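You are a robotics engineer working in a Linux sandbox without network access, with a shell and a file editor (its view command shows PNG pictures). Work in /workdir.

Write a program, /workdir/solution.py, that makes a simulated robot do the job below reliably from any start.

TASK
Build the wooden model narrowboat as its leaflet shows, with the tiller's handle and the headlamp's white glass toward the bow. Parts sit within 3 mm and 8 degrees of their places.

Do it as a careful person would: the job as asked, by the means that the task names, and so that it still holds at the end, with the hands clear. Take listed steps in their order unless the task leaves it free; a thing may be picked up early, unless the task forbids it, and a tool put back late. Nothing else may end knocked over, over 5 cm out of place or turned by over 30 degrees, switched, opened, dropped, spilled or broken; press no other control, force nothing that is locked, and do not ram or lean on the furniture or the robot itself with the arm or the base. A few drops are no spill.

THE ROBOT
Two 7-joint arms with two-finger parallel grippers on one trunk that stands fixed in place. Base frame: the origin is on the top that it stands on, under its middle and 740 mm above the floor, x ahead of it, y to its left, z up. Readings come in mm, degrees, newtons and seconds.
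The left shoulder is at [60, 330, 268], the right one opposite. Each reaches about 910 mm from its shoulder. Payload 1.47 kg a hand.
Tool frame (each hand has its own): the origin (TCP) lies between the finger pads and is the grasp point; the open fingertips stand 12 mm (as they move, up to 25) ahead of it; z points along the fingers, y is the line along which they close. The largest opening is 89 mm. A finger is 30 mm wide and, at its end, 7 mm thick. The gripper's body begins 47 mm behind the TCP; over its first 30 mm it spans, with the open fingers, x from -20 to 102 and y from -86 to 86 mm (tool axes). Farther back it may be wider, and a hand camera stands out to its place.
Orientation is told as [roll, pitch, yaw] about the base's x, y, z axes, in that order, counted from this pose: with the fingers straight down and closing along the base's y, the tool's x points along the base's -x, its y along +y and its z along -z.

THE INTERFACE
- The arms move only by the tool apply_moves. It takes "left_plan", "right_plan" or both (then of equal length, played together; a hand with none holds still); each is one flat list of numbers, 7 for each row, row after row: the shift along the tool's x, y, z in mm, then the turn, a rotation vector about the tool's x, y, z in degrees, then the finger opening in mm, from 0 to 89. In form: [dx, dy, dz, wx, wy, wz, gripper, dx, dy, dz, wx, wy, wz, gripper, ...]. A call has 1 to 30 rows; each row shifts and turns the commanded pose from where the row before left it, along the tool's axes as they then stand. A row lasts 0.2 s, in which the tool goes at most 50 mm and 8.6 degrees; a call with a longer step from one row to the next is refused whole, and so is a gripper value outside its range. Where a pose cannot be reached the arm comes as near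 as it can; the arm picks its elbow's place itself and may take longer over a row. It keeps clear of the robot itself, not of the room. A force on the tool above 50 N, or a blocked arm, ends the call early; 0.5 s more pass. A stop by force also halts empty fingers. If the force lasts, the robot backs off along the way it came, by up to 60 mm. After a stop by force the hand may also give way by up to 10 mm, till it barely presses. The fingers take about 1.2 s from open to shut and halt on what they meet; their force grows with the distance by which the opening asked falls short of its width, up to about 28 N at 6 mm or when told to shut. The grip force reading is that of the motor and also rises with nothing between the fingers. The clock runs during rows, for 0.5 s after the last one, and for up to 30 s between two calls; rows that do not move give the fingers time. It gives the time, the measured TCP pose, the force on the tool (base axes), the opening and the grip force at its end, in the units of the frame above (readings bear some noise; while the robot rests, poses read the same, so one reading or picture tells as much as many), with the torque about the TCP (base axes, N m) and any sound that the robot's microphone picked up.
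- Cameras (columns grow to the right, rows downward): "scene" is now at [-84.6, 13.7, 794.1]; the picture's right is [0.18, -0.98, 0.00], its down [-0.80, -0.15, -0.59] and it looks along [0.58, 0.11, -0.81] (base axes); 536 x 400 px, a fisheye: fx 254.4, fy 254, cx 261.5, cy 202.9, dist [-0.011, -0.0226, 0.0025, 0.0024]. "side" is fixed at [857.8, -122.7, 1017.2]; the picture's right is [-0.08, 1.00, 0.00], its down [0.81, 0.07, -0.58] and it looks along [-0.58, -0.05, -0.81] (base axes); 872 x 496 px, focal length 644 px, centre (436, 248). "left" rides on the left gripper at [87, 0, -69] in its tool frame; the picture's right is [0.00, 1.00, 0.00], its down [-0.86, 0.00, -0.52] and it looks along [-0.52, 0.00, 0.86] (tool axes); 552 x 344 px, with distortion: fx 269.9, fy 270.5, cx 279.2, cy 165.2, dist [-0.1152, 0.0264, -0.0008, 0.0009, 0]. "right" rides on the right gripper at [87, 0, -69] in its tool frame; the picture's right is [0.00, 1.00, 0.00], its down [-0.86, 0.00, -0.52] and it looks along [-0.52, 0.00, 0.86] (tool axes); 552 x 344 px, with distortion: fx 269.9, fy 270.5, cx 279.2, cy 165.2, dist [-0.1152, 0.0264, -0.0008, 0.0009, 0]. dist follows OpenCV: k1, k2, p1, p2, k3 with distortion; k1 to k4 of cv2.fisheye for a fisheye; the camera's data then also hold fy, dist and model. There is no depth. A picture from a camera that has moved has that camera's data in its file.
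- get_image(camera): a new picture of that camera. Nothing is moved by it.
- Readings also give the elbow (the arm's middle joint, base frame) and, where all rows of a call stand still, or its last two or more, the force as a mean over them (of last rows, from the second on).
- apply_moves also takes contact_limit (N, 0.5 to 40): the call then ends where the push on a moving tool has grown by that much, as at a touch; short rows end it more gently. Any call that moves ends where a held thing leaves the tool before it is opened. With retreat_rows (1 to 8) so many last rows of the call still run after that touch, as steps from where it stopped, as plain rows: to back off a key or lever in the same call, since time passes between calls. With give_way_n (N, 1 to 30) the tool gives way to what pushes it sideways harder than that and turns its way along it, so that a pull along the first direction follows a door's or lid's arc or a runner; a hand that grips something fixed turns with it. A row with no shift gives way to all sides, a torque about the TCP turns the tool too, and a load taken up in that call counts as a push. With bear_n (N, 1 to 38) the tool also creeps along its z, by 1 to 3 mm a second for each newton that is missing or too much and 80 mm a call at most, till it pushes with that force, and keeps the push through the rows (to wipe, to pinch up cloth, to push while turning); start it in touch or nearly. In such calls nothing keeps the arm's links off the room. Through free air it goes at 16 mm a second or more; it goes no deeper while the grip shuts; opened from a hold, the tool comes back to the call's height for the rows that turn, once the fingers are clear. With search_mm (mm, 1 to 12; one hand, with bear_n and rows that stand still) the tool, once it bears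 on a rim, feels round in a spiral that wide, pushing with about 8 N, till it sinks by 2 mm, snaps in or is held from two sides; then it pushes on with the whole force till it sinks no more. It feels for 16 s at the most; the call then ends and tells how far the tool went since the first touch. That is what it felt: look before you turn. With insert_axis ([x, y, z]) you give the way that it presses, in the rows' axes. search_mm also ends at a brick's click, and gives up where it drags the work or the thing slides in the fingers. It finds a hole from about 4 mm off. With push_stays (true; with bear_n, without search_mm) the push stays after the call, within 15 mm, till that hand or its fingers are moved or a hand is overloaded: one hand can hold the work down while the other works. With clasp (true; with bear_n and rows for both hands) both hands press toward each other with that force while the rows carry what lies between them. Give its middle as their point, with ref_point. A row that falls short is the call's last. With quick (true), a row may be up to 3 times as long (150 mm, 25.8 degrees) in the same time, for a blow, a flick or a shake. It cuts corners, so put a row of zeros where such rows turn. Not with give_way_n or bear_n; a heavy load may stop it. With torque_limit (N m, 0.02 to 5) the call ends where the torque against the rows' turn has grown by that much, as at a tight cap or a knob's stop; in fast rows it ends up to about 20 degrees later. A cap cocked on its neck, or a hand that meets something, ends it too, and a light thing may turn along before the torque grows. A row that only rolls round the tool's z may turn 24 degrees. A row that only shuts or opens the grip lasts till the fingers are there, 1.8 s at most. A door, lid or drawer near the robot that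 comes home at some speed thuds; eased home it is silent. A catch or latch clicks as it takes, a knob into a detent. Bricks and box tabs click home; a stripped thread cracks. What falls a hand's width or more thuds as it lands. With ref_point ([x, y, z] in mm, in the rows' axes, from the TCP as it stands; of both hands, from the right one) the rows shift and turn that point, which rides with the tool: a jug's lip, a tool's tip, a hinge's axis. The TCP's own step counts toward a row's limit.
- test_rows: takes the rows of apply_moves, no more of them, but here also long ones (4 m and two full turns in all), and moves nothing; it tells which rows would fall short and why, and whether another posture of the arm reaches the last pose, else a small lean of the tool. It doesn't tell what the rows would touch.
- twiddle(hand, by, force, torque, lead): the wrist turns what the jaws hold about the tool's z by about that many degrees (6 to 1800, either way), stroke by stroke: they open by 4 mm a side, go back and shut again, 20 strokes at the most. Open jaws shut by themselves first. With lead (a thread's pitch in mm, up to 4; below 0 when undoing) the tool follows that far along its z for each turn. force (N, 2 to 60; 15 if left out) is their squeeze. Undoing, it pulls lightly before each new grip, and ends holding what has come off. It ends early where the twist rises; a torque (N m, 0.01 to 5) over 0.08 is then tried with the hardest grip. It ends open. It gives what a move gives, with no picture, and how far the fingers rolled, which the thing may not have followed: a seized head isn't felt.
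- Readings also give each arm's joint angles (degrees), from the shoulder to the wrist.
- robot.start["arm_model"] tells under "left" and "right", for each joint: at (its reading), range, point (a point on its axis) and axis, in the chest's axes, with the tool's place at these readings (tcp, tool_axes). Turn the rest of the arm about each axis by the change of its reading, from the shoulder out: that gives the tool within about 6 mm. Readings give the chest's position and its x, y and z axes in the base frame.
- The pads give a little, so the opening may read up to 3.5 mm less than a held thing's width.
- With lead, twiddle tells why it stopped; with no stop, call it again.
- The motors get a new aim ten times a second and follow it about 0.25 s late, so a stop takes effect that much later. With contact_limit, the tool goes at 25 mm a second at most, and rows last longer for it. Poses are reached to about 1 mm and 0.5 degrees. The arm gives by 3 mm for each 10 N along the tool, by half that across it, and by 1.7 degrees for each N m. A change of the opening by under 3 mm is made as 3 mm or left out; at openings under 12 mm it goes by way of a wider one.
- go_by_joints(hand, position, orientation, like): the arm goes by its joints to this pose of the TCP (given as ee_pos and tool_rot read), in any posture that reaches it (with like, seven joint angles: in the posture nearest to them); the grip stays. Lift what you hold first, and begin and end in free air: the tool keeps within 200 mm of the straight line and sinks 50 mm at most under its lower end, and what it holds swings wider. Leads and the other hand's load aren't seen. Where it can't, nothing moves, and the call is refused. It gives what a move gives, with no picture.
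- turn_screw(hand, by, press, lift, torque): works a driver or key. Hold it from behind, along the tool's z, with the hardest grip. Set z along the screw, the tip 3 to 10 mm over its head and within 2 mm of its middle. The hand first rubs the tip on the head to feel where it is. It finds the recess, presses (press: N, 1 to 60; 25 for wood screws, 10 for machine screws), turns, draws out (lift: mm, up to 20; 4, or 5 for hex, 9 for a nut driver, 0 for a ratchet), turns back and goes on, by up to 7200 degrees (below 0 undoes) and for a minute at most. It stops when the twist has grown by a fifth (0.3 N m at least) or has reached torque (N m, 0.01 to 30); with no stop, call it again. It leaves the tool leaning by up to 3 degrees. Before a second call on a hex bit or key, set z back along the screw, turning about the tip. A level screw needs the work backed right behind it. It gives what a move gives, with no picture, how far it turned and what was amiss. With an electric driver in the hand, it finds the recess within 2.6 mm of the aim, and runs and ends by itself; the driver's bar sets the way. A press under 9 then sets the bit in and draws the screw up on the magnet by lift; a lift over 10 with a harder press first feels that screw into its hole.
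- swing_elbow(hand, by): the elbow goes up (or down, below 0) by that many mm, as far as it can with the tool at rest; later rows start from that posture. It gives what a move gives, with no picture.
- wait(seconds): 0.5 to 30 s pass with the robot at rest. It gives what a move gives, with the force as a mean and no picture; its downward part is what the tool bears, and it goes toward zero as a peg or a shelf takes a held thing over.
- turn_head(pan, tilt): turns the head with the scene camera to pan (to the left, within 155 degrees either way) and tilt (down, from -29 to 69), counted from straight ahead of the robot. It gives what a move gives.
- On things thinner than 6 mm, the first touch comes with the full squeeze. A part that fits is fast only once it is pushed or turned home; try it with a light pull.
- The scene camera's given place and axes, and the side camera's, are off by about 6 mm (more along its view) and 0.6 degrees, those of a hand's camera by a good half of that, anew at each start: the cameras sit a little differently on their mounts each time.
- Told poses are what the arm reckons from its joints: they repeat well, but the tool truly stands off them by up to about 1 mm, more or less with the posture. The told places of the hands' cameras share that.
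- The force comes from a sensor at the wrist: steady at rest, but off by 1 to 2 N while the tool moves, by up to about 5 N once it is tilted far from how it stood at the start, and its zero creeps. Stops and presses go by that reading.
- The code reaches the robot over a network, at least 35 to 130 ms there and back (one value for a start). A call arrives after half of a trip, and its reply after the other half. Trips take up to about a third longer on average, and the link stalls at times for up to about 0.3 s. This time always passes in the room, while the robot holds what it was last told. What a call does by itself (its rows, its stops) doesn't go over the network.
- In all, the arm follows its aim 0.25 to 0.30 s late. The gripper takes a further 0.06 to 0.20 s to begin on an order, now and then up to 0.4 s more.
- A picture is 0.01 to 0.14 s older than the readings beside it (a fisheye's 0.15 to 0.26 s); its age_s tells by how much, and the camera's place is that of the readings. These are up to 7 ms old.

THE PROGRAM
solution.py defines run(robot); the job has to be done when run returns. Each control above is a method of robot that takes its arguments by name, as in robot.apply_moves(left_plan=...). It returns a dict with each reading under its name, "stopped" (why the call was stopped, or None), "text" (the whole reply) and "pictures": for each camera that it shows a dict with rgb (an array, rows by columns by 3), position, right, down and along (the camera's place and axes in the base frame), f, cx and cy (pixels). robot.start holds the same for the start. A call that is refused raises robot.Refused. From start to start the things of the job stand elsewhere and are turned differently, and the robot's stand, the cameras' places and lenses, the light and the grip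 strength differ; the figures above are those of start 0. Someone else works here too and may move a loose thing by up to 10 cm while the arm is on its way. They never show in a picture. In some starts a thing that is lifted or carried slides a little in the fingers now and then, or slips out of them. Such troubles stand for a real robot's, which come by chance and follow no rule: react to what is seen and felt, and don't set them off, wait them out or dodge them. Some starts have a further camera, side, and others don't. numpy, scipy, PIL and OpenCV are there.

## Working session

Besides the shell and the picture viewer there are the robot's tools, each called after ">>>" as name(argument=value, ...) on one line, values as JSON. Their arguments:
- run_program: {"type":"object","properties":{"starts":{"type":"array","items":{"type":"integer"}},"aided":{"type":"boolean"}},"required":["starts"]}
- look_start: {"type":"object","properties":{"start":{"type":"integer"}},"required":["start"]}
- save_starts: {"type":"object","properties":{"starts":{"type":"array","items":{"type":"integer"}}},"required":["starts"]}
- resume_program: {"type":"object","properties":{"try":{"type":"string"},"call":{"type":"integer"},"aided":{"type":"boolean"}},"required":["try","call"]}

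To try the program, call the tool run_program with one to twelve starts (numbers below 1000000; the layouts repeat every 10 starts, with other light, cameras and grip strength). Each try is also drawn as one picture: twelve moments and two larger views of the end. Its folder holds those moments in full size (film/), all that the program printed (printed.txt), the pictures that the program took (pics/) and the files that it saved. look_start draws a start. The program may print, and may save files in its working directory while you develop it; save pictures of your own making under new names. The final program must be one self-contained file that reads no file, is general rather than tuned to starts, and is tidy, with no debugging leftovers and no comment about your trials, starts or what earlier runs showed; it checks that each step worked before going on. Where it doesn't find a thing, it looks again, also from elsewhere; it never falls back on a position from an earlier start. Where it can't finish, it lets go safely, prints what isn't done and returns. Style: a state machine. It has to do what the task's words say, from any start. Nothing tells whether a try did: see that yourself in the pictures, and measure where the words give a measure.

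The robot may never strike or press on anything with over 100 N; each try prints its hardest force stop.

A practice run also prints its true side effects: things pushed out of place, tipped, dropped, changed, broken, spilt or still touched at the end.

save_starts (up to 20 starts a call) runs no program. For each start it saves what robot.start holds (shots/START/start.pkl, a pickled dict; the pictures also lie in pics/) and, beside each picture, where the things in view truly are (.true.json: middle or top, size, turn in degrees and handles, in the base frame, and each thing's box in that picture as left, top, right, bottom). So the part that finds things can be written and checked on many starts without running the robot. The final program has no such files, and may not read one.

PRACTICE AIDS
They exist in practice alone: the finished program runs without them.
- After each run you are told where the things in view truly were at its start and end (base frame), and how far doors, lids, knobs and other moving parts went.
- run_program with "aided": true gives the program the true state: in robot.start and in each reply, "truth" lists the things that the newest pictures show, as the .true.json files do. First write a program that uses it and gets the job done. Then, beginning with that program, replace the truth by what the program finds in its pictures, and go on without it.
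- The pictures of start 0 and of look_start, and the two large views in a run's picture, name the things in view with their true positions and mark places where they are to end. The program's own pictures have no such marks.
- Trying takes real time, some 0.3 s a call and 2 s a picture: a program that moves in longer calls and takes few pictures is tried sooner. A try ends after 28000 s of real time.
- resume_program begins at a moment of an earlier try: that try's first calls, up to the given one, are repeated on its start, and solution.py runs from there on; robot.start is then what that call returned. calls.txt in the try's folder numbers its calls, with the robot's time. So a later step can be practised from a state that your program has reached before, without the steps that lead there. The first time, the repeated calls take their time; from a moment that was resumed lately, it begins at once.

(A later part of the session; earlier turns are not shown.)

```bash
cd /workdir && cat src/h_job.py
```

```text
# ---------------------------------------------------------------- the job

ATTEMPTS = 8  # for each step
INSERTIONS = 3  # for each time that a part is taken


class State(enum.Enum):
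    (SURVEY, CHOOSE, SEARCH, PLAN, APPROACH, GRASP, CARRY, ALIGN, INSERT, SET_DOWN, RELEASE, CHECK, RECOVER,
     REVIEW, FINISH, DONE) = range(16)


def same_spin(kind, pose, like):
    """The pose, with a round part's turn about its own axis taken from another pose."""
    if kind.folds != ROUND:
        return pose
    return frame(pose[:3, 3], (swing(like[:3, 2], pose[:3, 2]) @ like)[:3, :3])


def squared(held, pinch):
    """A part's pose in the tool frame once the pads have shut on it."""
    middle, axis = np.add(pinch.least, pinch.most) / 2, held[:3, :3] @ pinch.axis
    return nudge(held, np.r_[-Y * carry(held, middle), rotvec_of(swing(axis, Y * np.sign(axis[1])))], middle)


def fit_held(kind, view, held, pinch):
    """A held part's pose in the tool frame, and whether it has slid from `held`; None if it is not seen."""
    shape, believed, axes = kind.shape, view.tool @ held, view.tool[:3, :3]
    sight = unit(carry(believed, shape.centre) - view.pose[:3, 3])
    belief = stiffness((1.5, 1, 1.5), (0.5, 0.8, 0.5), axes) + block_diag(np.outer(sight, sight) / 0.08 ** 2, 0 * axes)
    pose = refine(shape, believed, [view], belief, (), (3, 2, 1.5, 1.5)).pose
    merit = merit_of(shape, pose, [view], ())
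    LOG("held", merit, carry(inverse(view.tool) @ pose, shape.centre) - carry(held, shape.centre), rotvec_of(inverse(view.tool) @ pose @ inverse(held)))
    SHOW("held", view, [(shape, pose)])
    return same_spin(kind, inverse(view.tool) @ pose, held), False


class Job:
    """The state machine. Each state is a method that returns the next state."""

    def __init__(self, robot):
        self.robot, self.bench = robot, Bench(robot)
        self.step = self.thing = self.course = None
        self.taken = self.held = None  # the held part's pose in the tool frame: since it last slid, and as last seen
        self.lost_at, self.boat_lost = None, False
        self.views, self.barred = [], []
        self.attempts = collections.Counter()
        self.searches = self.insertions = self.setbacks = self.reviews = 0

    @property
    def kind(self):
        return STEPS[self.step][0]

    @property
    def arm(self):
        return self.bench.active

    def run(self, state=State.SURVEY):
        while state is not State.DONE:
            state = self.advance(state)

    def advance(self, state):
        try:
            return getattr(self, state.name.lower())()
        except (Trouble, self.robot.Refused) as trouble:
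            print(f"{state.name.lower()}: {trouble}")
            LOG("TROUBLE", trouble)
            return State.FINISH if state in (State.SURVEY, State.RECOVER, State.REVIEW) else State.RECOVER

    # -- finding

    def survey(self):
        bench, views = self.bench, []
        for arm in bench.arms:
            x, y, z = arm.pose[:3, 3]
            arm.slide(frame((min(x, 360), y, max(z, 330)), arm.pose[:3, :3]))
        for arm in bench.arms:
            views += bench.survey(arm, SURVEY)
            bench.find_fixtures([HULL], views)
            bench.calibrate(arm)
            LOG("calibrated", arm.hand, bench.cameras[arm].offset, bench.hull.pose)
        bench.find_fixtures(FIXTURES, views)
        bench.take_stock(views)
        for thing in bench.loose:
            if thing.kind is ROOF:
                rest = flat(*thing.pose[:2, 3], yaw_of(thing.pose))
                bench.holders = moved([block(170, 62, 0, REST_HEIGHT, PINE)], rest)
        LOG("stock", len(bench.things()), "missing", bench.missing())
        return State.CHOOSE

    def open_steps(self):
        """The steps that are left and whose seat is there."""
        seated = self.bench.seated
        return [step for step, (_, _, level) in enumerate(STEPS) if step not in seated and self.attempts[step] < ATTEMPTS
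                and all(earlier in seated for earlier in range(step) if STEPS[earlier][2] < level)]

    def choose(self):
        if not self.open_steps():
            return State.REVIEW
        self.step = self.open_steps()[0]
        if self.boat_lost or self.bench.missing():
            return State.SEARCH
        self.attempts[self.step] += 1
        things = [thing for thing in self.bench.loose if thing.kind is self.kind]
        if not things:
            return State.CHOOSE
        self.thing = self.thing if self.thing in things else things[0]
        return State.CHOOSE if self.accept() else State.PLAN

    def search(self):
        bench = self.bench
        if self.lost_at is not None and not self.boat_lost:
            spot, self.lost_at = self.lost_at * [1, 1, 0], None
            bench.take_stock(list(bench.circle(spot, 300, 2)))
        else:
            self.searches += 1
            places = (SURVEY, SECOND_SURVEY)[self.searches % 2]
            views = [view for arm in (self.arm, self.arm.mate) for view in bench.survey(arm, places)]
            bench.find_fixtures(FIXTURES, views)
            self.boat_lost = self.boat_lost and not bench.find_boat(views)
            bench.take_stock(views)
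        LOG("stock", bench.loose, "missing", bench.missing())
        if self.searches >= 4:
            if self.boat_lost:
                return State.FINISH
            print("Not found: " + ", ".join(kind.name for kind in bench.missing()))
            bench.elsewhere += bench.missing()
        if not (self.boat_lost or bench.missing()):
            self.searches = 0
        return State.CHOOSE

    def forget(self):
        """Takes the part as lost, near where it was last known."""
        self.bench.loose = [thing for thing in self.bench.loose if thing is not self.thing]
        self.lost_at = self.thing.centre

    def note(self, pose):
        """Takes the part as lying loose in that pose."""
        self.bench.loose = [thing for thing in self.bench.loose if thing is not self.thing]
        self.thing = Thing(self.kind, pose)
        self.bench.loose.append(self.thing)

    def accept(self):
        """Takes the step as done if its part is in its seat."""
        apart, askew = difference(self.kind, self.thing.pose, self.bench.seat(self.step))
        if apart > 2.8 or askew > 7:
            return False
        self.bench.loose.remove(self.thing)
        self.bench.seated.add(self.step)
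        self.bench.place_boat(self.bench.hull.pose)
        self.barred = []
        return True

    # -- taking

    def plan(self):
        seats = [self.bench.seat(self.step) @ spin for spin in self.kind.turns]
        self.course = Planner(self.bench, self.thing, seats, self.barred).plan()
        if self.course is None:
            LOG("no plan", self.thing)
            self.barred = []
            self.forget()
            return State.CHOOSE
        LOG("plan", self.thing, self.course.arm.hand, self.course.cost, "seated" if self.course.seated else "detour", self.course.pinch.width, angle_between((self.course.take.pose @ self.course.hold)[:3, 2], -Z), angle_between((self.course.leave.pose @ self.course.hold)[:3, 2], -Z))
        return State.APPROACH

    def approach(self):
        take, arm = self.course.take, self.course.arm
        self.bench.use(arm)
        arm.set_grip(take.opening)
        tool = take.pose @ self.course.hold
        if arm.travel(frame(take.way * STAND_OFF) @ tool, take.posture, self.bench.obstacles()):
            return State.GRASP
        self.barred.append((arm, tool))
        return State.CHOOSE

    def sight(self, pose):
        """Takes a picture and returns the loose part's pose near the given one, or None if it is not there."""
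        kind, screens = self.kind, solids_of(self.bench.things(self.thing))
        self.views.append(self.bench.snap(self.arm))
        belief = stiffness((4, 4, 0.6), (1.5, 1.5, 6) if kind.small else (0.4, 0.4, 3))
        fit = refine(kind.shape, self.course.take.pose, self.views, belief, screens,
                     (7, 4.5, 3, 2, 1.5, 1.5)[2 * (len(self.views) > 1):], start=pose)
        merit = merit_of(kind.shape, fit.pose, self.views[-1:], screens)
        LOG("sight", merit, fit.support, fit.points, fit.pose, difference(kind, fit.pose, pose))
        SHOW("sight", self.views[-1], [(kind.shape, fit.pose)], screens)
        return same_spin(kind, fit.pose, pose) if merit > (0.3 if len(self.views) == 1 else 0.18) else None

    def grasp(self):
        arm, course, take = self.arm, self.course, self.course.take
        self.views = []
        pose = self.sight(take.pose)
        if pose is None:
            self.forget()
            return State.CHOOSE
        apart, askew = difference(self.kind, pose, take.pose)
        if apart > 6 or askew > 12:
            self.note(pose)
            return State.CHOOSE
        tool = frame(carry(pose, course.hold[:3, 3]), (rested(self.kind, pose) @ course.hold)[:3, :3])
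        self.move(frame(take.way * 35) @ tool)
        if arm.slide(tool, 5, contact_limit=5):
            LOG("touched", gap_between(arm.pose, tool))
            if gap_between(arm.pose, tool)[0] > 3.5:
                self.barred.append((arm, tool))
                raise Trouble(f"the fingers met something at the {self.kind.name}")
            arm.slide(frame(take.way) @ arm.pose)
        last = self.sight(pose)
        if last is None or difference(self.kind, last, pose)[0] > 3:
            raise Trouble(f"the {self.kind.name} is not between the fingers")
        arm.set_grip(0)
        LOG("shut", arm.opening, course.pinch.width, arm.reading("contact_force"))
        if not (arm.opening > 4 if course.pinch.rough else -3.5 < arm.opening - course.pinch.width < 2.5):
            self.barred.append((arm, tool))
            raise Trouble(f"the fingers did not shut squarely on the {self.kind.name}")
        held = inverse(self.views[-1].tool) @ last
        self.taken = self.held = held if course.pinch.rough else squared(held, course.pinch)
        self.bench.loose.remove(self.thing)
        self.bench.elsewhere.append(self.kind)
        self.insertions = self.setbacks = 0
        arm.load = carry(self.held, self.kind.shape.edge[::4])
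        self.move(raised(arm.aim, LIFT), 10)
        return State.CARRY

    def move(self, goal, pace=25.0):
        stopped = self.arm.slide(goal, pace)
        if stopped:
            raise Trouble(f"a move with the {self.kind.name} ended early: {stopped}")

    # -- placing

    def carry(self):
        leave = self.course.leave
        if not self.arm.travel(raised(leave.pose @ self.course.hold, LIFT), leave.posture, self.bench.obstacles()):
            self.barred.append((self.arm, leave.pose @ self.course.hold))
            raise Trouble(f"there was no way to carry the {self.kind.name}")
        return State.ALIGN if self.course.seated else State.SET_DOWN

    def watch(self):
        """Takes a picture and fits how the part sits in the fingers."""
        view = self.bench.snap(self.arm)
        if self.arm.opening < 4:
            raise Trouble(f"the {self.kind.name} is no longer in the fingers")
        self.held, slid = fit_held(self.kind, view, self.taken, self.course.pinch)
        self.taken = self.held if slid else self.taken
        view.fingers += moved(self.kind.shape.solids, view.tool @ self.held)
        self.views.append(view)

    def track_boat(self):
        if not self.bench.track_boat(self.views, STEPS[self.step][2]):
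            self.boat_lost = True
            raise Trouble("the boat is not where it was")

    def home(self, height=0.0):
        """The tool's pose with the held part so high over its seat."""
        part = self.arm.pose @ self.held
        seats = [self.bench.seat(self.step) @ spin for spin in self.kind.turns]
        seat = same_spin(self.kind, min(seats, key=lambda seat: gap_between(seat, part)[1]), part)
        return raised(seat @ inverse(self.held), height)

    def offset(self):
        """Where the held part is from its seat, in the seat's axes."""
        return (inverse(self.bench.seat(self.step)) @ self.arm.pose @ self.held)[:3, 3]

    def align(self):
        self.views, above = [], self.arm.aim
        for side in () if self.kind.small else (-1, 1):
            asides = (raised(above, 5) @ frame(Y * side * distance) for distance in (65, 45))
            aside = next((pose for pose in asides if self.arm.can_slide(pose, self.bench.obstacles())), None)
            if aside is not None:
                self.move(aside)
                self.watch()
        if not self.views:
            self.watch()
        self.track_boat()
        self.move(self.home(LIFT))
        self.move(self.home(HOVER), 10)
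        self.watch()
        self.track_boat()
        return State.INSERT

    def insert(self):
        arm = self.arm
        self.insertions += 1
        self.move(self.home(11), 3)
        LOG("before settle", self.offset())
        arm.settle(self.home(11))
        free = arm.force
        LOG("after settle", self.offset(), gap_between(self.home(), arm.pose)[1])
        arm.slide(self.home(-4), 1.5, contact_limit=6)
        LOG("descended", self.offset(), arm.force - free)
        if self.offset()[2] > 6.5:
            down = (arm.pose[:3, :3].T @ -Z).tolist()
            arm.play([[0, 0, 0, 0, 0, 0, arm.grip]] * 3, bear_n=10, search_mm=4, insert_axis=down)
            LOG("searched", self.offset(), arm.force - free)
            arm.relax(free)
        if 0.3 < self.offset()[2] <= 6.5:
            arm.slide(raised(arm.aim, -self.offset()[2] - 6), 1.5, contact_limit=14)
            LOG("pushed", self.offset(), arm.force - free)
        if self.offset()[2] < 1.8:
            arm.relax(free)
            return State.RELEASE
        self.move(raised(arm.pose, LIFT - self.offset()[2]), 8)
        if self.insertions >= INSERTIONS:
            raise Trouble(f"the {self.kind.name} does not go in")
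        return State.ALIGN

    def set_down(self):
        self.views = []
        self.watch()
        kind, target = self.kind, self.course.leave.pose
        part = self.arm.pose @ self.held
        part = nudge(part, np.r_[0, 0, 0, rotvec_of(swing(part[:3, :3] @ target[2, :3], Z))], kind.shape.centre)
        part[:3, 3] += carry(target, kind.shape.centre) - carry(part, kind.shape.centre)
        tool = part @ inverse(self.held)
        self.move(raised(tool, HOVER))
        self.arm.slide(raised(tool, -4), 2, contact_limit=3.5)
        return State.RELEASE

    def release(self):
        arm, leave = self.arm, self.course.leave
        self.let_go()
        self.move(frame(leave.way * STAND_OFF) @ arm.aim, 8)
        return State.CHECK

    def let_go(self):
        pose = self.arm.pose @ self.held
        self.arm.set_grip(self.arm.opening + 2 * SLACK)
        self.bench.elsewhere.remove(self.kind)
        self.held, self.arm.load = None, np.zeros((0, 3))
        self.note(pose)

    def check(self):
        bench, kind = self.bench, self.kind
        views = [bench.snap(self.arm)]
        screens = solids_of(bench.things(self.thing))
        fit = refine(kind.shape, self.thing.pose, views, stiffness(1, 3), screens)
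        merit = merit_of(kind.shape, fit.pose, views, screens)
        if merit < 0.3:
            LOG("check failed", merit)
            SHOW("check", views[-1], [(kind.shape, fit.pose)], screens)
            self.forget()
            return State.CHOOSE
        self.note(fit.pose)
        if self.course.seated:
            bench.track_boat(views, STEPS[self.step][2], self.thing.solids)
            LOG("check", merit, fit.support, carry(inverse(bench.seat(self.step)), fit.pose[:3, 3]), difference(kind, fit.pose, bench.seat(self.step)))
            self.accept()
        SHOW("check", views[-1], [(kind.shape, fit.pose)], screens)
        return State.CHOOSE

    # -- setbacks and the end

    def recover(self):
        """Gets the hand free and empty after a setback: a held part goes back to where it was taken."""
        arm = self.arm
        self.setbacks += 1
        if self.held is not None and arm.opening > 4:
            if self.setbacks > 2:
                return State.FINISH
            self.course = dataclasses.replace(self.course, leave=self.course.take, seated=False)
            return State.CARRY
        if self.held is not None:
            self.let_go()
        elif self.course and arm.grip == 0:
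            arm.set_grip(max(self.course.take.opening, arm.opening + 2 * SLACK))
        if arm.pose[2, 3] < 150:
            arm.slide(frame(-arm.pose[:3, 2] * STAND_OFF) @ arm.pose, 10)
        if self.thing:
            self.forget()
        return State.CHOOSE

    def review(self):
        return State.FINISH

    def finish(self):
        undone = [kind.name for step, (kind, _, _) in enumerate(STEPS) if step not in self.bench.seated]
        print("Not done: " + ", ".join(undone) if undone else "The narrowboat is built.")
        return State.DONE


def run(robot):
    Job(robot).run()
```

```bash
cd /workdir && cat src/a_geometry.py src/b_kit.py
```

```text
"""Builds the wooden model narrowboat with two arms and their hand cameras.

Lengths are in mm, angles in degrees, poses are 4x4 matrices in the base frame.
"""
import collections
import contextlib
import dataclasses
import enum
import functools
import itertools

import cv2
import numpy as np
from scipy.linalg import block_diag
from scipy.spatial import ConvexHull
from scipy.spatial.transform import Rotation

# ---------------------------------------------------------------- geometry

X, Y, Z = np.eye(3)
FINGERS_DOWN = np.diag([-1.0, 1.0, -1.0])


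def unit(v):
    v = np.asarray(v, float)
    return v / (np.linalg.norm(v, axis=-1, keepdims=True) + 1e-12)


def frame(position=(0, 0, 0), rotation=None):
    pose = np.eye(4)
    pose[:3, 3] = position
    if rotation is not None:
        pose[:3, :3] = rotation
    return pose


def turn(rotvec):
    return frame(rotation=Rotation.from_rotvec(rotvec, degrees=True).as_matrix())


def flat(x, y, yaw, z=0.0):
    return frame((x, y, z)) @ turn(Z * yaw)


def inverse(pose):
    return frame(-pose[:3, :3].T @ pose[:3, 3], pose[:3, :3].T)


def carry(pose, points):
    return np.asarray(points, float) @ pose[:3, :3].T + pose[:3, 3]


def nudge(pose, step, pivot=(0, 0, 0)):
    """The pose shifted by step[:3] and turned by step[3:] about its point `pivot` (outer axes)."""
    centre = carry(pose, pivot)
    return frame(centre + step[:3]) @ turn(step[3:]) @ frame(-centre) @ pose


def rotvec_of(pose):
    return Rotation.from_matrix(pose[:3, :3]).as_rotvec(degrees=True)


def angle_between(a, b):
    return np.degrees(np.arccos(np.clip((unit(a) * unit(b)).sum(-1), -1, 1)))


def swing(a, b):
    """The least turn that takes direction a to direction b."""
    axis = np.cross(unit(a), unit(b))
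    if np.linalg.norm(axis) < 1e-9:
        axis = np.cross(a, X if abs(unit(a)[0]) < 0.9 else Y)
    return turn(unit(axis) * angle_between(a, b))


def gap_between(a, b, point=(0, 0, 0)):
    """How far two poses differ: distance of `point`, and angle."""
    return (np.linalg.norm(carry(a, point) - carry(b, point)),
            np.linalg.norm(rotvec_of(inverse(a) @ b)))


def yaw_of(pose):
    return np.degrees(np.arctan2(pose[1, 0], pose[0, 0]))


class Solid:
    """A convex body between two outlines that have equally many corners."""

    def __init__(self, low, high, paint):
        self.low, self.high, self.paint = np.array(low, float), np.array(high, float), paint
        low, high = self.low, self.high
        self.corners = np.vstack([low, high])
        self.centre, self.least, self.most = self.corners.mean(0), self.corners.min(0), self.corners.max(0)
        self.radius = float(np.linalg.norm(self.corners - self.centre, axis=1).max())
        low2, high2 = np.roll(low, -1, 0), np.roll(high, -1, 0)
        caps = [np.cross(a, b).sum(0) for a, b in ((low, low2), (high, high2))]
        normals = unit(np.vstack([np.cross(high2 - low, high - low2), caps]))
        anchors = np.vstack([low, low[0], high[0]])
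        self.normals = normals * np.sign(((anchors - self.centre) * normals).sum(1))[:, None]
        self.offsets = (self.normals * anchors).sum(1)

    def moved(self, pose):
        return Solid(carry(pose, self.low), carry(pose, self.high), self.paint)

    def clearance(self, points):
        """A lower bound of the points' distances from the body; below 0 inside it."""
        return (points @ self.normals.T - self.offsets).max(-1)

    def edges(self):
        """Each edge's two ends and two faces."""
        n = len(self.low)
        for i in range(n):
            yield self.low[i], self.low[(i + 1) % n], i, n
            yield self.high[i], self.high[(i + 1) % n], i, n + 1
            yield self.low[i], self.high[i], i, (i - 1) % n

    def triangles(self):
        """Each triangle of the surface and its face."""
        n, low, high = len(self.low), self.low, self.high
        for i in range(n):
            j = (i + 1) % n
            yield (low[i], low[j], high[j]), i
            yield (low[i], high[j], high[i]), i
            yield (low[i], low[j], low.mean(0)), n
            yield (high[i], high[j], high.mean(0)), n + 1


def prism(outline, bottom, top, paint):
    return Solid([(x, y, bottom) for x, y in outline], [(x, y, top) for x, y in outline], paint)


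def box(xs, ys, zs, paint):
    (a, b), (c, d) = xs, ys
    return prism([(a, c), (b, c), (b, d), (a, d)], *zs, paint)


def block(length, width, bottom, top, paint, x=0.0):
    return box((x - length / 2, x + length / 2), (-width / 2, width / 2), (bottom, top), paint)


def lathe(profile, paint, x=0.0, sides=20):
    """The solids of a turned piece; its profile lists (radius, height)."""
    a = np.arange(sides) * 2 * np.pi / sides
    rings = [np.c_[x + r * np.cos(a), r * np.sin(a), np.full(sides, z)] for r, z in profile]
    return [Solid(low, high, paint) for low, high in zip(rings, rings[1:]) if high[0, 2] > low[0, 2]]


def rod(radius, bottom, top, paint, x=0.0, sides=20):
    return lathe([(radius, bottom), (radius, top)], paint, x, sides)


def mirrored(half):
    return list(half) + [(x, -y) for x, y in reversed(half)]


def moved(solids, pose):
    return [solid.moved(pose) for solid in solids]


def cast(solids, origin, rays):
    """Depth, paint (-1 for a miss) and normal of what each unit ray meets first."""
    depth = np.full(len(rays), np.inf)
    paint = np.full(len(rays), -1)
    normal = np.zeros((len(rays), 3))
    for solid in solids:
        to_centre = solid.centre - origin
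        near = np.flatnonzero(to_centre @ to_centre - (rays @ to_centre) ** 2 < solid.radius ** 2)
        if not len(near):
            continue
        slope = rays[near] @ solid.normals.T
        reach = (solid.offsets - solid.normals @ origin) / np.where(slope == 0, 1e-12, slope)
        entries = np.where(slope < 0, reach, -np.inf)
        entry = entries.max(1)
        hit = (entry < np.where(slope >= 0, reach, np.inf).min(1)) & (entry > 0) & (entry < depth[near])
        depth[near[hit]], paint[near[hit]] = entry[hit], solid.paint
        normal[near[hit]] = solid.normals[entries[hit].argmax(1)]
    return depth, paint, normal


class Shape:
    """Solids in a thing's own frame, with points spread over their edges and their surface."""

    def __init__(self, solids, step=1.5, samples=400):
        self.solids = solids
        self.corners = np.vstack([solid.corners for solid in solids])
        self.corners = self.corners[ConvexHull(self.corners).vertices]
        self.centre = (self.corners.min(0) + self.corners.max(0)) / 2
        self.radius = float(np.linalg.norm(self.corners - self.centre, axis=1).max())
        self._spread_on_edges(step)
        self._spread_on_surface(samples)

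    def _spread_on_edges(self, step):
        rows = []
        for solid in self.solids:
            for a, b, one, other in solid.edges():
                length = np.linalg.norm(b - a)
                if length > 0.8:
                    count = max(1, round(length / step), min(3, round(length / 1.5)))
                    rest = np.r_[(b - a) / length, solid.normals[one], solid.normals[other]]
                    rows += [np.r_[a + (b - a) * (k + 0.5) / count, rest] for k in range(count)]
        rows = np.array(rows)
        rows = rows[self.clearance(rows[:, :3]) > -0.05]
        self.edge, self.tangent, self.face_a, self.face_b = np.hsplit(rows, 4)

    def _spread_on_surface(self, samples):
        faces = [(corners, solid.normals[face], solid.paint)
                 for solid in self.solids for corners, face in solid.triangles()]
        corners, normals, paints = (np.array(column) for column in zip(*faces))
        areas = np.linalg.norm(np.cross(corners[:, 1] - corners[:, 0], corners[:, 2] - corners[:, 0]), axis=1) / 2
        chosen = np.searchsorted(np.cumsum(areas), (np.arange(samples) + 0.5) / samples * areas.sum())
        shares = np.random.default_rng(0).dirichlet([1, 1, 1], samples)
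        points = (corners[chosen] * shares[:, :, None]).sum(1)
        bare = self.clearance(points + 0.01 * normals[chosen]) > 0
        self.skin, self.skin_normal, self.skin_paint = points[bare], normals[chosen][bare], paints[chosen][bare]
        self.skin_area = areas.sum() / samples

    def clearance(self, points):
        return np.min([solid.clearance(points) for solid in self.solids], axis=0)


# ---------------------------------------------------------------- the kit

RED, GREEN, BLUE, ORANGE, YELLOW, BRASS, BLACK, CREAM, GREY, WALNUT, PINE, WHITE, TABLE = range(13)
INK = 0.03  # thickness given to painted marks and to the mouths of holes
DECK, CABIN_HEIGHT, ROOF_THICKNESS = 42.0, 34.0, 9.0
BOARD_HEIGHT, REST_HEIGHT = 16.0, 12.0
DECK_OUTLINE = mirrored([(-190, 12), (-183, 25), (-165, 34), (110, 34), (140, 29), (170, 17), (192, 2)])
SIDEWAYS = frame(rotation=[[0, 0, 1], [1, 0, 0], [0, 1, 0]])  # stands a drawing up, facing along x


def dowel(bottom, top, x=0.0, paint=PINE):
    return rod(2.9, bottom, top, paint, x, sides=12)


def hull_solids():
    strake = np.add(DECK_OUTLINE, np.sign(DECK_OUTLINE))
    solids = [prism(DECK_OUTLINE, 12.4, 30, BLACK), prism(strake, 29.4, 31.3, CREAM),
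              prism(DECK_OUTLINE, 30, DECK, GREY), block(6.4, 24.6, DECK, DECK + INK, BLACK, 125)]
    solids += [block(6.4, 6.4, DECK, DECK + INK, BLACK, x) for x in (-172, 163)]
    for x in (-129, -81, -58, -30, -7, 90):
        solids += dowel(DECK, DECK + 8.5, x)
    return solids


def plinth_solids():
    layers = [block(420 - 2 * inset, 100 - 2 * inset, z, z + 1, WALNUT).low
              for inset, z in ((2.6, 0), (0, 2.6), (0, 9.8), (2.6, 12.4))]
    return [Solid(low, high, WALNUT) for low, high in zip(layers, layers[1:])]


def cabin_solids(length, paint, peg):
    solids = [block(length, 56, 0, CABIN_HEIGHT, paint)]
    for end in (-1, 1):
        solids += rod(3.4, -INK, 0, BLACK, end * (length / 2 - 11), sides=12)
    return solids + (dowel(CABIN_HEIGHT, CABIN_HEIGHT + 8) if peg else [])


def roof_solids():
    top = ROOF_THICKNESS
    solids = [block(245, 58, 0, top, CREAM)] + rod(8, top, top + 8, PINE, 27.5)
    solids += [box((-118.5, 118.5), (side * 24.5, side * 28.7), (top, top + 2), RED) for side in (-1, 1)]
    for x in (-107.5, -85.5, -55.5, -15.5, 61, 101.5):
        solids += rod(3.2, -INK, top + INK, BLACK, x, sides=12)
    return solids


def striped(heights, paints, piece):
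    return [solid for low, high, paint in zip(heights, heights[1:], itertools.cycle(paints))
            for solid in piece(low, high, paint)]


def chimney_solids():
    return dowel(-7.5, 0) + striped([0, 20, 23.3, 26.2, 29.5, 32.4, 35.7, 36.4], [BLACK, BRASS],
                                    lambda low, high, paint: rod(6.8, low, high, paint))


def can_solids():
    def belt(low, high, paint):
        return lathe([(10.5 - low / 36, low), (10.5 - high / 36, high)], paint)

    return (dowel(-7.5, 0) + striped([0, 2, 4.4, 14.6, 17, 18], [YELLOW, RED], belt)
            + lathe([(10, 18), (7.2, 21.5), (6.7, 24.4), (2, 26)], YELLOW))


def vent_solids():
    return dowel(-7.5, 0, paint=BRASS) + lathe(
        [(7, 0), (7, 5), (10, 5), (10, 11), (7.7, 13.4), (4.2, 15)], BRASS)


def ring_solids():
    angles = np.linspace(0, 2 * np.pi, 21)
    return [prism([(r * np.cos(t), r * np.sin(t)) for r, t in ((8.7, a), (16.5, a), (16.5, b), (8.7, b))],
                  0, 9, ORANGE) for a, b in zip(angles, angles[1:])]


def tiller_solids():
    post = striped([0, 10.2, 15, 24.1, 28.9, 49.3], [RED, CREAM],
                   lambda low, high, paint: [block(12, 12, low, high, paint)])
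    handle = moved(rod(2.9, 0, 27.6, CREAM, sides=12), frame((0, 0, 40.6)) @ turn(Y * 82))
    return [block(6, 6, -9, 0, PINE)] + post + handle


def lamp_solids():
    drum = lathe([(5.2, -7.8), (7.9, -4.2), (7.9, 7)], BRASS) + lathe([(6.8, 7), (3, 8.9)], WHITE)
    return [block(6, 6, -9, 0, BRASS), block(10.8, 10.8, 0, 11, BRASS)] + moved(drum, frame((0, 0, 19)) @ SIDEWAYS)


def bow_board_solids():
    def diamond(size, depth, paint):
        return prism([(size, 18), (0, 18 + size), (-size, 18), (0, 18 - size)], -depth, depth, paint)

    plate = prism([(25.7, 0), (25.7, 10), (6, 40), (-6, 40), (-25.7, 10), (-25.7, 0)], -4, 4, BLUE)
    return [block(6, 24, -9, 0, PINE)] + moved(
        [plate, diamond(13.3, 4 + INK, CREAM), diamond(6.1, 4 + 2 * INK, RED)], SIDEWAYS)


def peg_board_solids():
    top = BOARD_HEIGHT
    solids = [block(210, 140, 0, top, WALNUT)]
    for x in (-78, -26, 26, 78):
        solids += moved(rod(4, top, top + INK, BLACK, x, sides=12), frame(35 * Y))
    return solids + moved([block(8, 8, top, top + INK, BLACK, x) for x in (-26, 26)], frame(-35 * Y))


def leaflet_solids(height=258):
    foot = [(0, -210, 4), (2, -210, 4), (2, 210, 4), (0, 210, 4)]
    return [Solid(foot, np.add(foot, (0.575 * height, 0, height)), WHITE)]


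@dataclasses.dataclass
class Pinch:
    """Two faces by which a part can be held: the axis across them, their distance, and the patch they share."""
    axis: np.ndarray
    width: float
    least: tuple
    most: tuple
    flaw: float = 0.0
    rough: bool = False  # whether the part may turn as the fingers shut


@dataclasses.dataclass(eq=False)
class Kind:
    """A kind of thing: its shape, the paints that give it away, and how it can lie and be held."""
    name: str
    shape: Shape
    keys: tuple
    downs: tuple = ()  # directions in its own frame that may point at the table, besides -z
    folds: int = 1  # in how many turns about its z it is the same
    pinches: tuple = ()
    perch: float = 0.0  # the height of its origin when it sits on its holder
    count: int = 1
    sought: Shape = None  # what is matched in a rough search, if not its shape

    def __post_init__(self):
        self.sought = self.sought or self.shape
        self.rests = [self.grounded(swing(down, -Z)) for down in (-Z, *self.downs)]
        self.turns = [turn(Z * 360 * k / self.folds) for k in range(self.folds)]
        self.small = self.shape.radius < 38

    def grounded(self, pose, level=0.0):
        return frame(Z * (level - carry(pose, self.shape.corners)[:, 2].min())) @ pose


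def leaning(*angles):
    return tuple(carry(turn(X * angle), -Z) for angle in angles)


def cabin(name, length, paint, peg):
    top = CABIN_HEIGHT
    pinches = (Pinch(Y, 56, (-16, 0, 4), (16, 0, top)), Pinch(Z, top, (-24, -28, top / 2), (24, 28, top / 2), 9))
    if length < 75:
        pinches += (Pinch(X, length, (0, -16, 4), (0, 16, top), 4),)
    return Kind(name, Shape(cabin_solids(length, paint, peg), 2.5), (paint,),
                (X, Y, unit((0, 0.28, 1)) if peg else Z), 2, pinches)


ROUND = 24
HULL = Kind("hull", Shape(plinth_solids() + hull_solids(), 4, 2400), (GREY,))
PEG_BOARD = Kind("peg board", Shape(peg_board_solids(), 4), (WALNUT,),
                 sought=Shape(peg_board_solids() + [block(270, 200, 0, INK, TABLE)], 50, 900))
LEAFLET = Kind("leaflet", Shape(leaflet_solids(), 6), (WHITE,),
               sought=Shape(leaflet_solids(70) + [box((-24, -2), (-235, 235), (0, INK), TABLE)], 50, 600))
RED_CABIN, BLUE_CABIN = cabin("red cabin", 70, RED, True), cabin("blue cabin", 50, BLUE, False)
GREEN_CABIN = cabin("green cabin", 119, GREEN, True)
ROOF = Kind("roof", Shape(roof_solids(), 3), (CREAM,), leaning(90, 168), 1,
            (Pinch(Y, 58, (-16, 0, 0), (16, 0, ROOF_THICKNESS)),), REST_HEIGHT)
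CHIMNEY = Kind("chimney", Shape(chimney_solids()), (BLACK, BRASS), leaning(90, 180), ROUND,
               (Pinch(Y, 13.6, (0, 0, 0), (0, 0, 36)),))
CAN = Kind("water can", Shape(can_solids()), (YELLOW,), leaning(91.6, 150), ROUND,
           (Pinch(Y, 20.6, (0, 0, 0), (0, 0, 18)),))
VENT = Kind("vent", Shape(vent_solids()), (BRASS,), leaning(60, 90, 180), ROUND,
            (Pinch(Y, 20, (0, 0, 5), (0, 0, 11)),), count=2)
RING = Kind("life ring", Shape(ring_solids()), (ORANGE,), leaning(25, 50, 90), ROUND,
            (Pinch(Y, 33, (0, 0, 0), (0, 0, 9)),))
TILLER = Kind("tiller", Shape(tiller_solids()), (RED,), (Y, -Y, -X), 1,
              (Pinch(X, 12, (0, -6, 0), (0, 6, 25)), Pinch(Y, 12, (-6, 0, 20), (6, 0, 49))))
LAMP = Kind("headlamp", Shape(lamp_solids()), (BRASS,), tuple(unit(np.array([X, -X, Y, -Y]) - 0.18 * Z)), 1,
            (Pinch(Y, 15.8, (-4.2, 0, 17), (7, 0, 21)), Pinch(X, 16.7, (0, -2.5, 16.5), (0, 2.5, 21.5), 3)))
BOW_BOARD = Kind("bow board", Shape(bow_board_solids()), (BLUE,), (X,), 2,
                 (Pinch(Y, 51.4, (-4, 0, 0), (4, 0, 10)), Pinch(X, 8, (0, -12, 0), (0, 12, 30), 4)), BOARD_HEIGHT)
FIXTURES = (HULL, PEG_BOARD, LEAFLET)

ROOF_LEVEL = DECK + CABIN_HEIGHT
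ROOF_TOP = ROOF_LEVEL + ROOF_THICKNESS
# The leaflet's order, and each part's seat: along the hull toward the bow, and above the table.
STEPS = ((RED_CABIN, -105, DECK), (BLUE_CABIN, -44, DECK), (GREEN_CABIN, 41.5, DECK), (ROOF, -19.5, ROOF_LEVEL),
         (CHIMNEY, -127, ROOF_TOP), (CAN, -75, ROOF_TOP), (RING, 8, ROOF_TOP), (VENT, -35, ROOF_TOP),
         (VENT, 82, ROOF_TOP), (TILLER, -172, DECK), (LAMP, 163, DECK), (BOW_BOARD, 125, DECK))
PARTS = tuple(dict.fromkeys(kind for kind, _, _ in STEPS))


def seated_solids(steps):
    """The solids of some steps' parts, in the hull's frame."""
    return [solid for kind, x, z in (STEPS[step] for step in steps)
            for solid in moved(kind.shape.solids, frame((x, 0, z)))]
```

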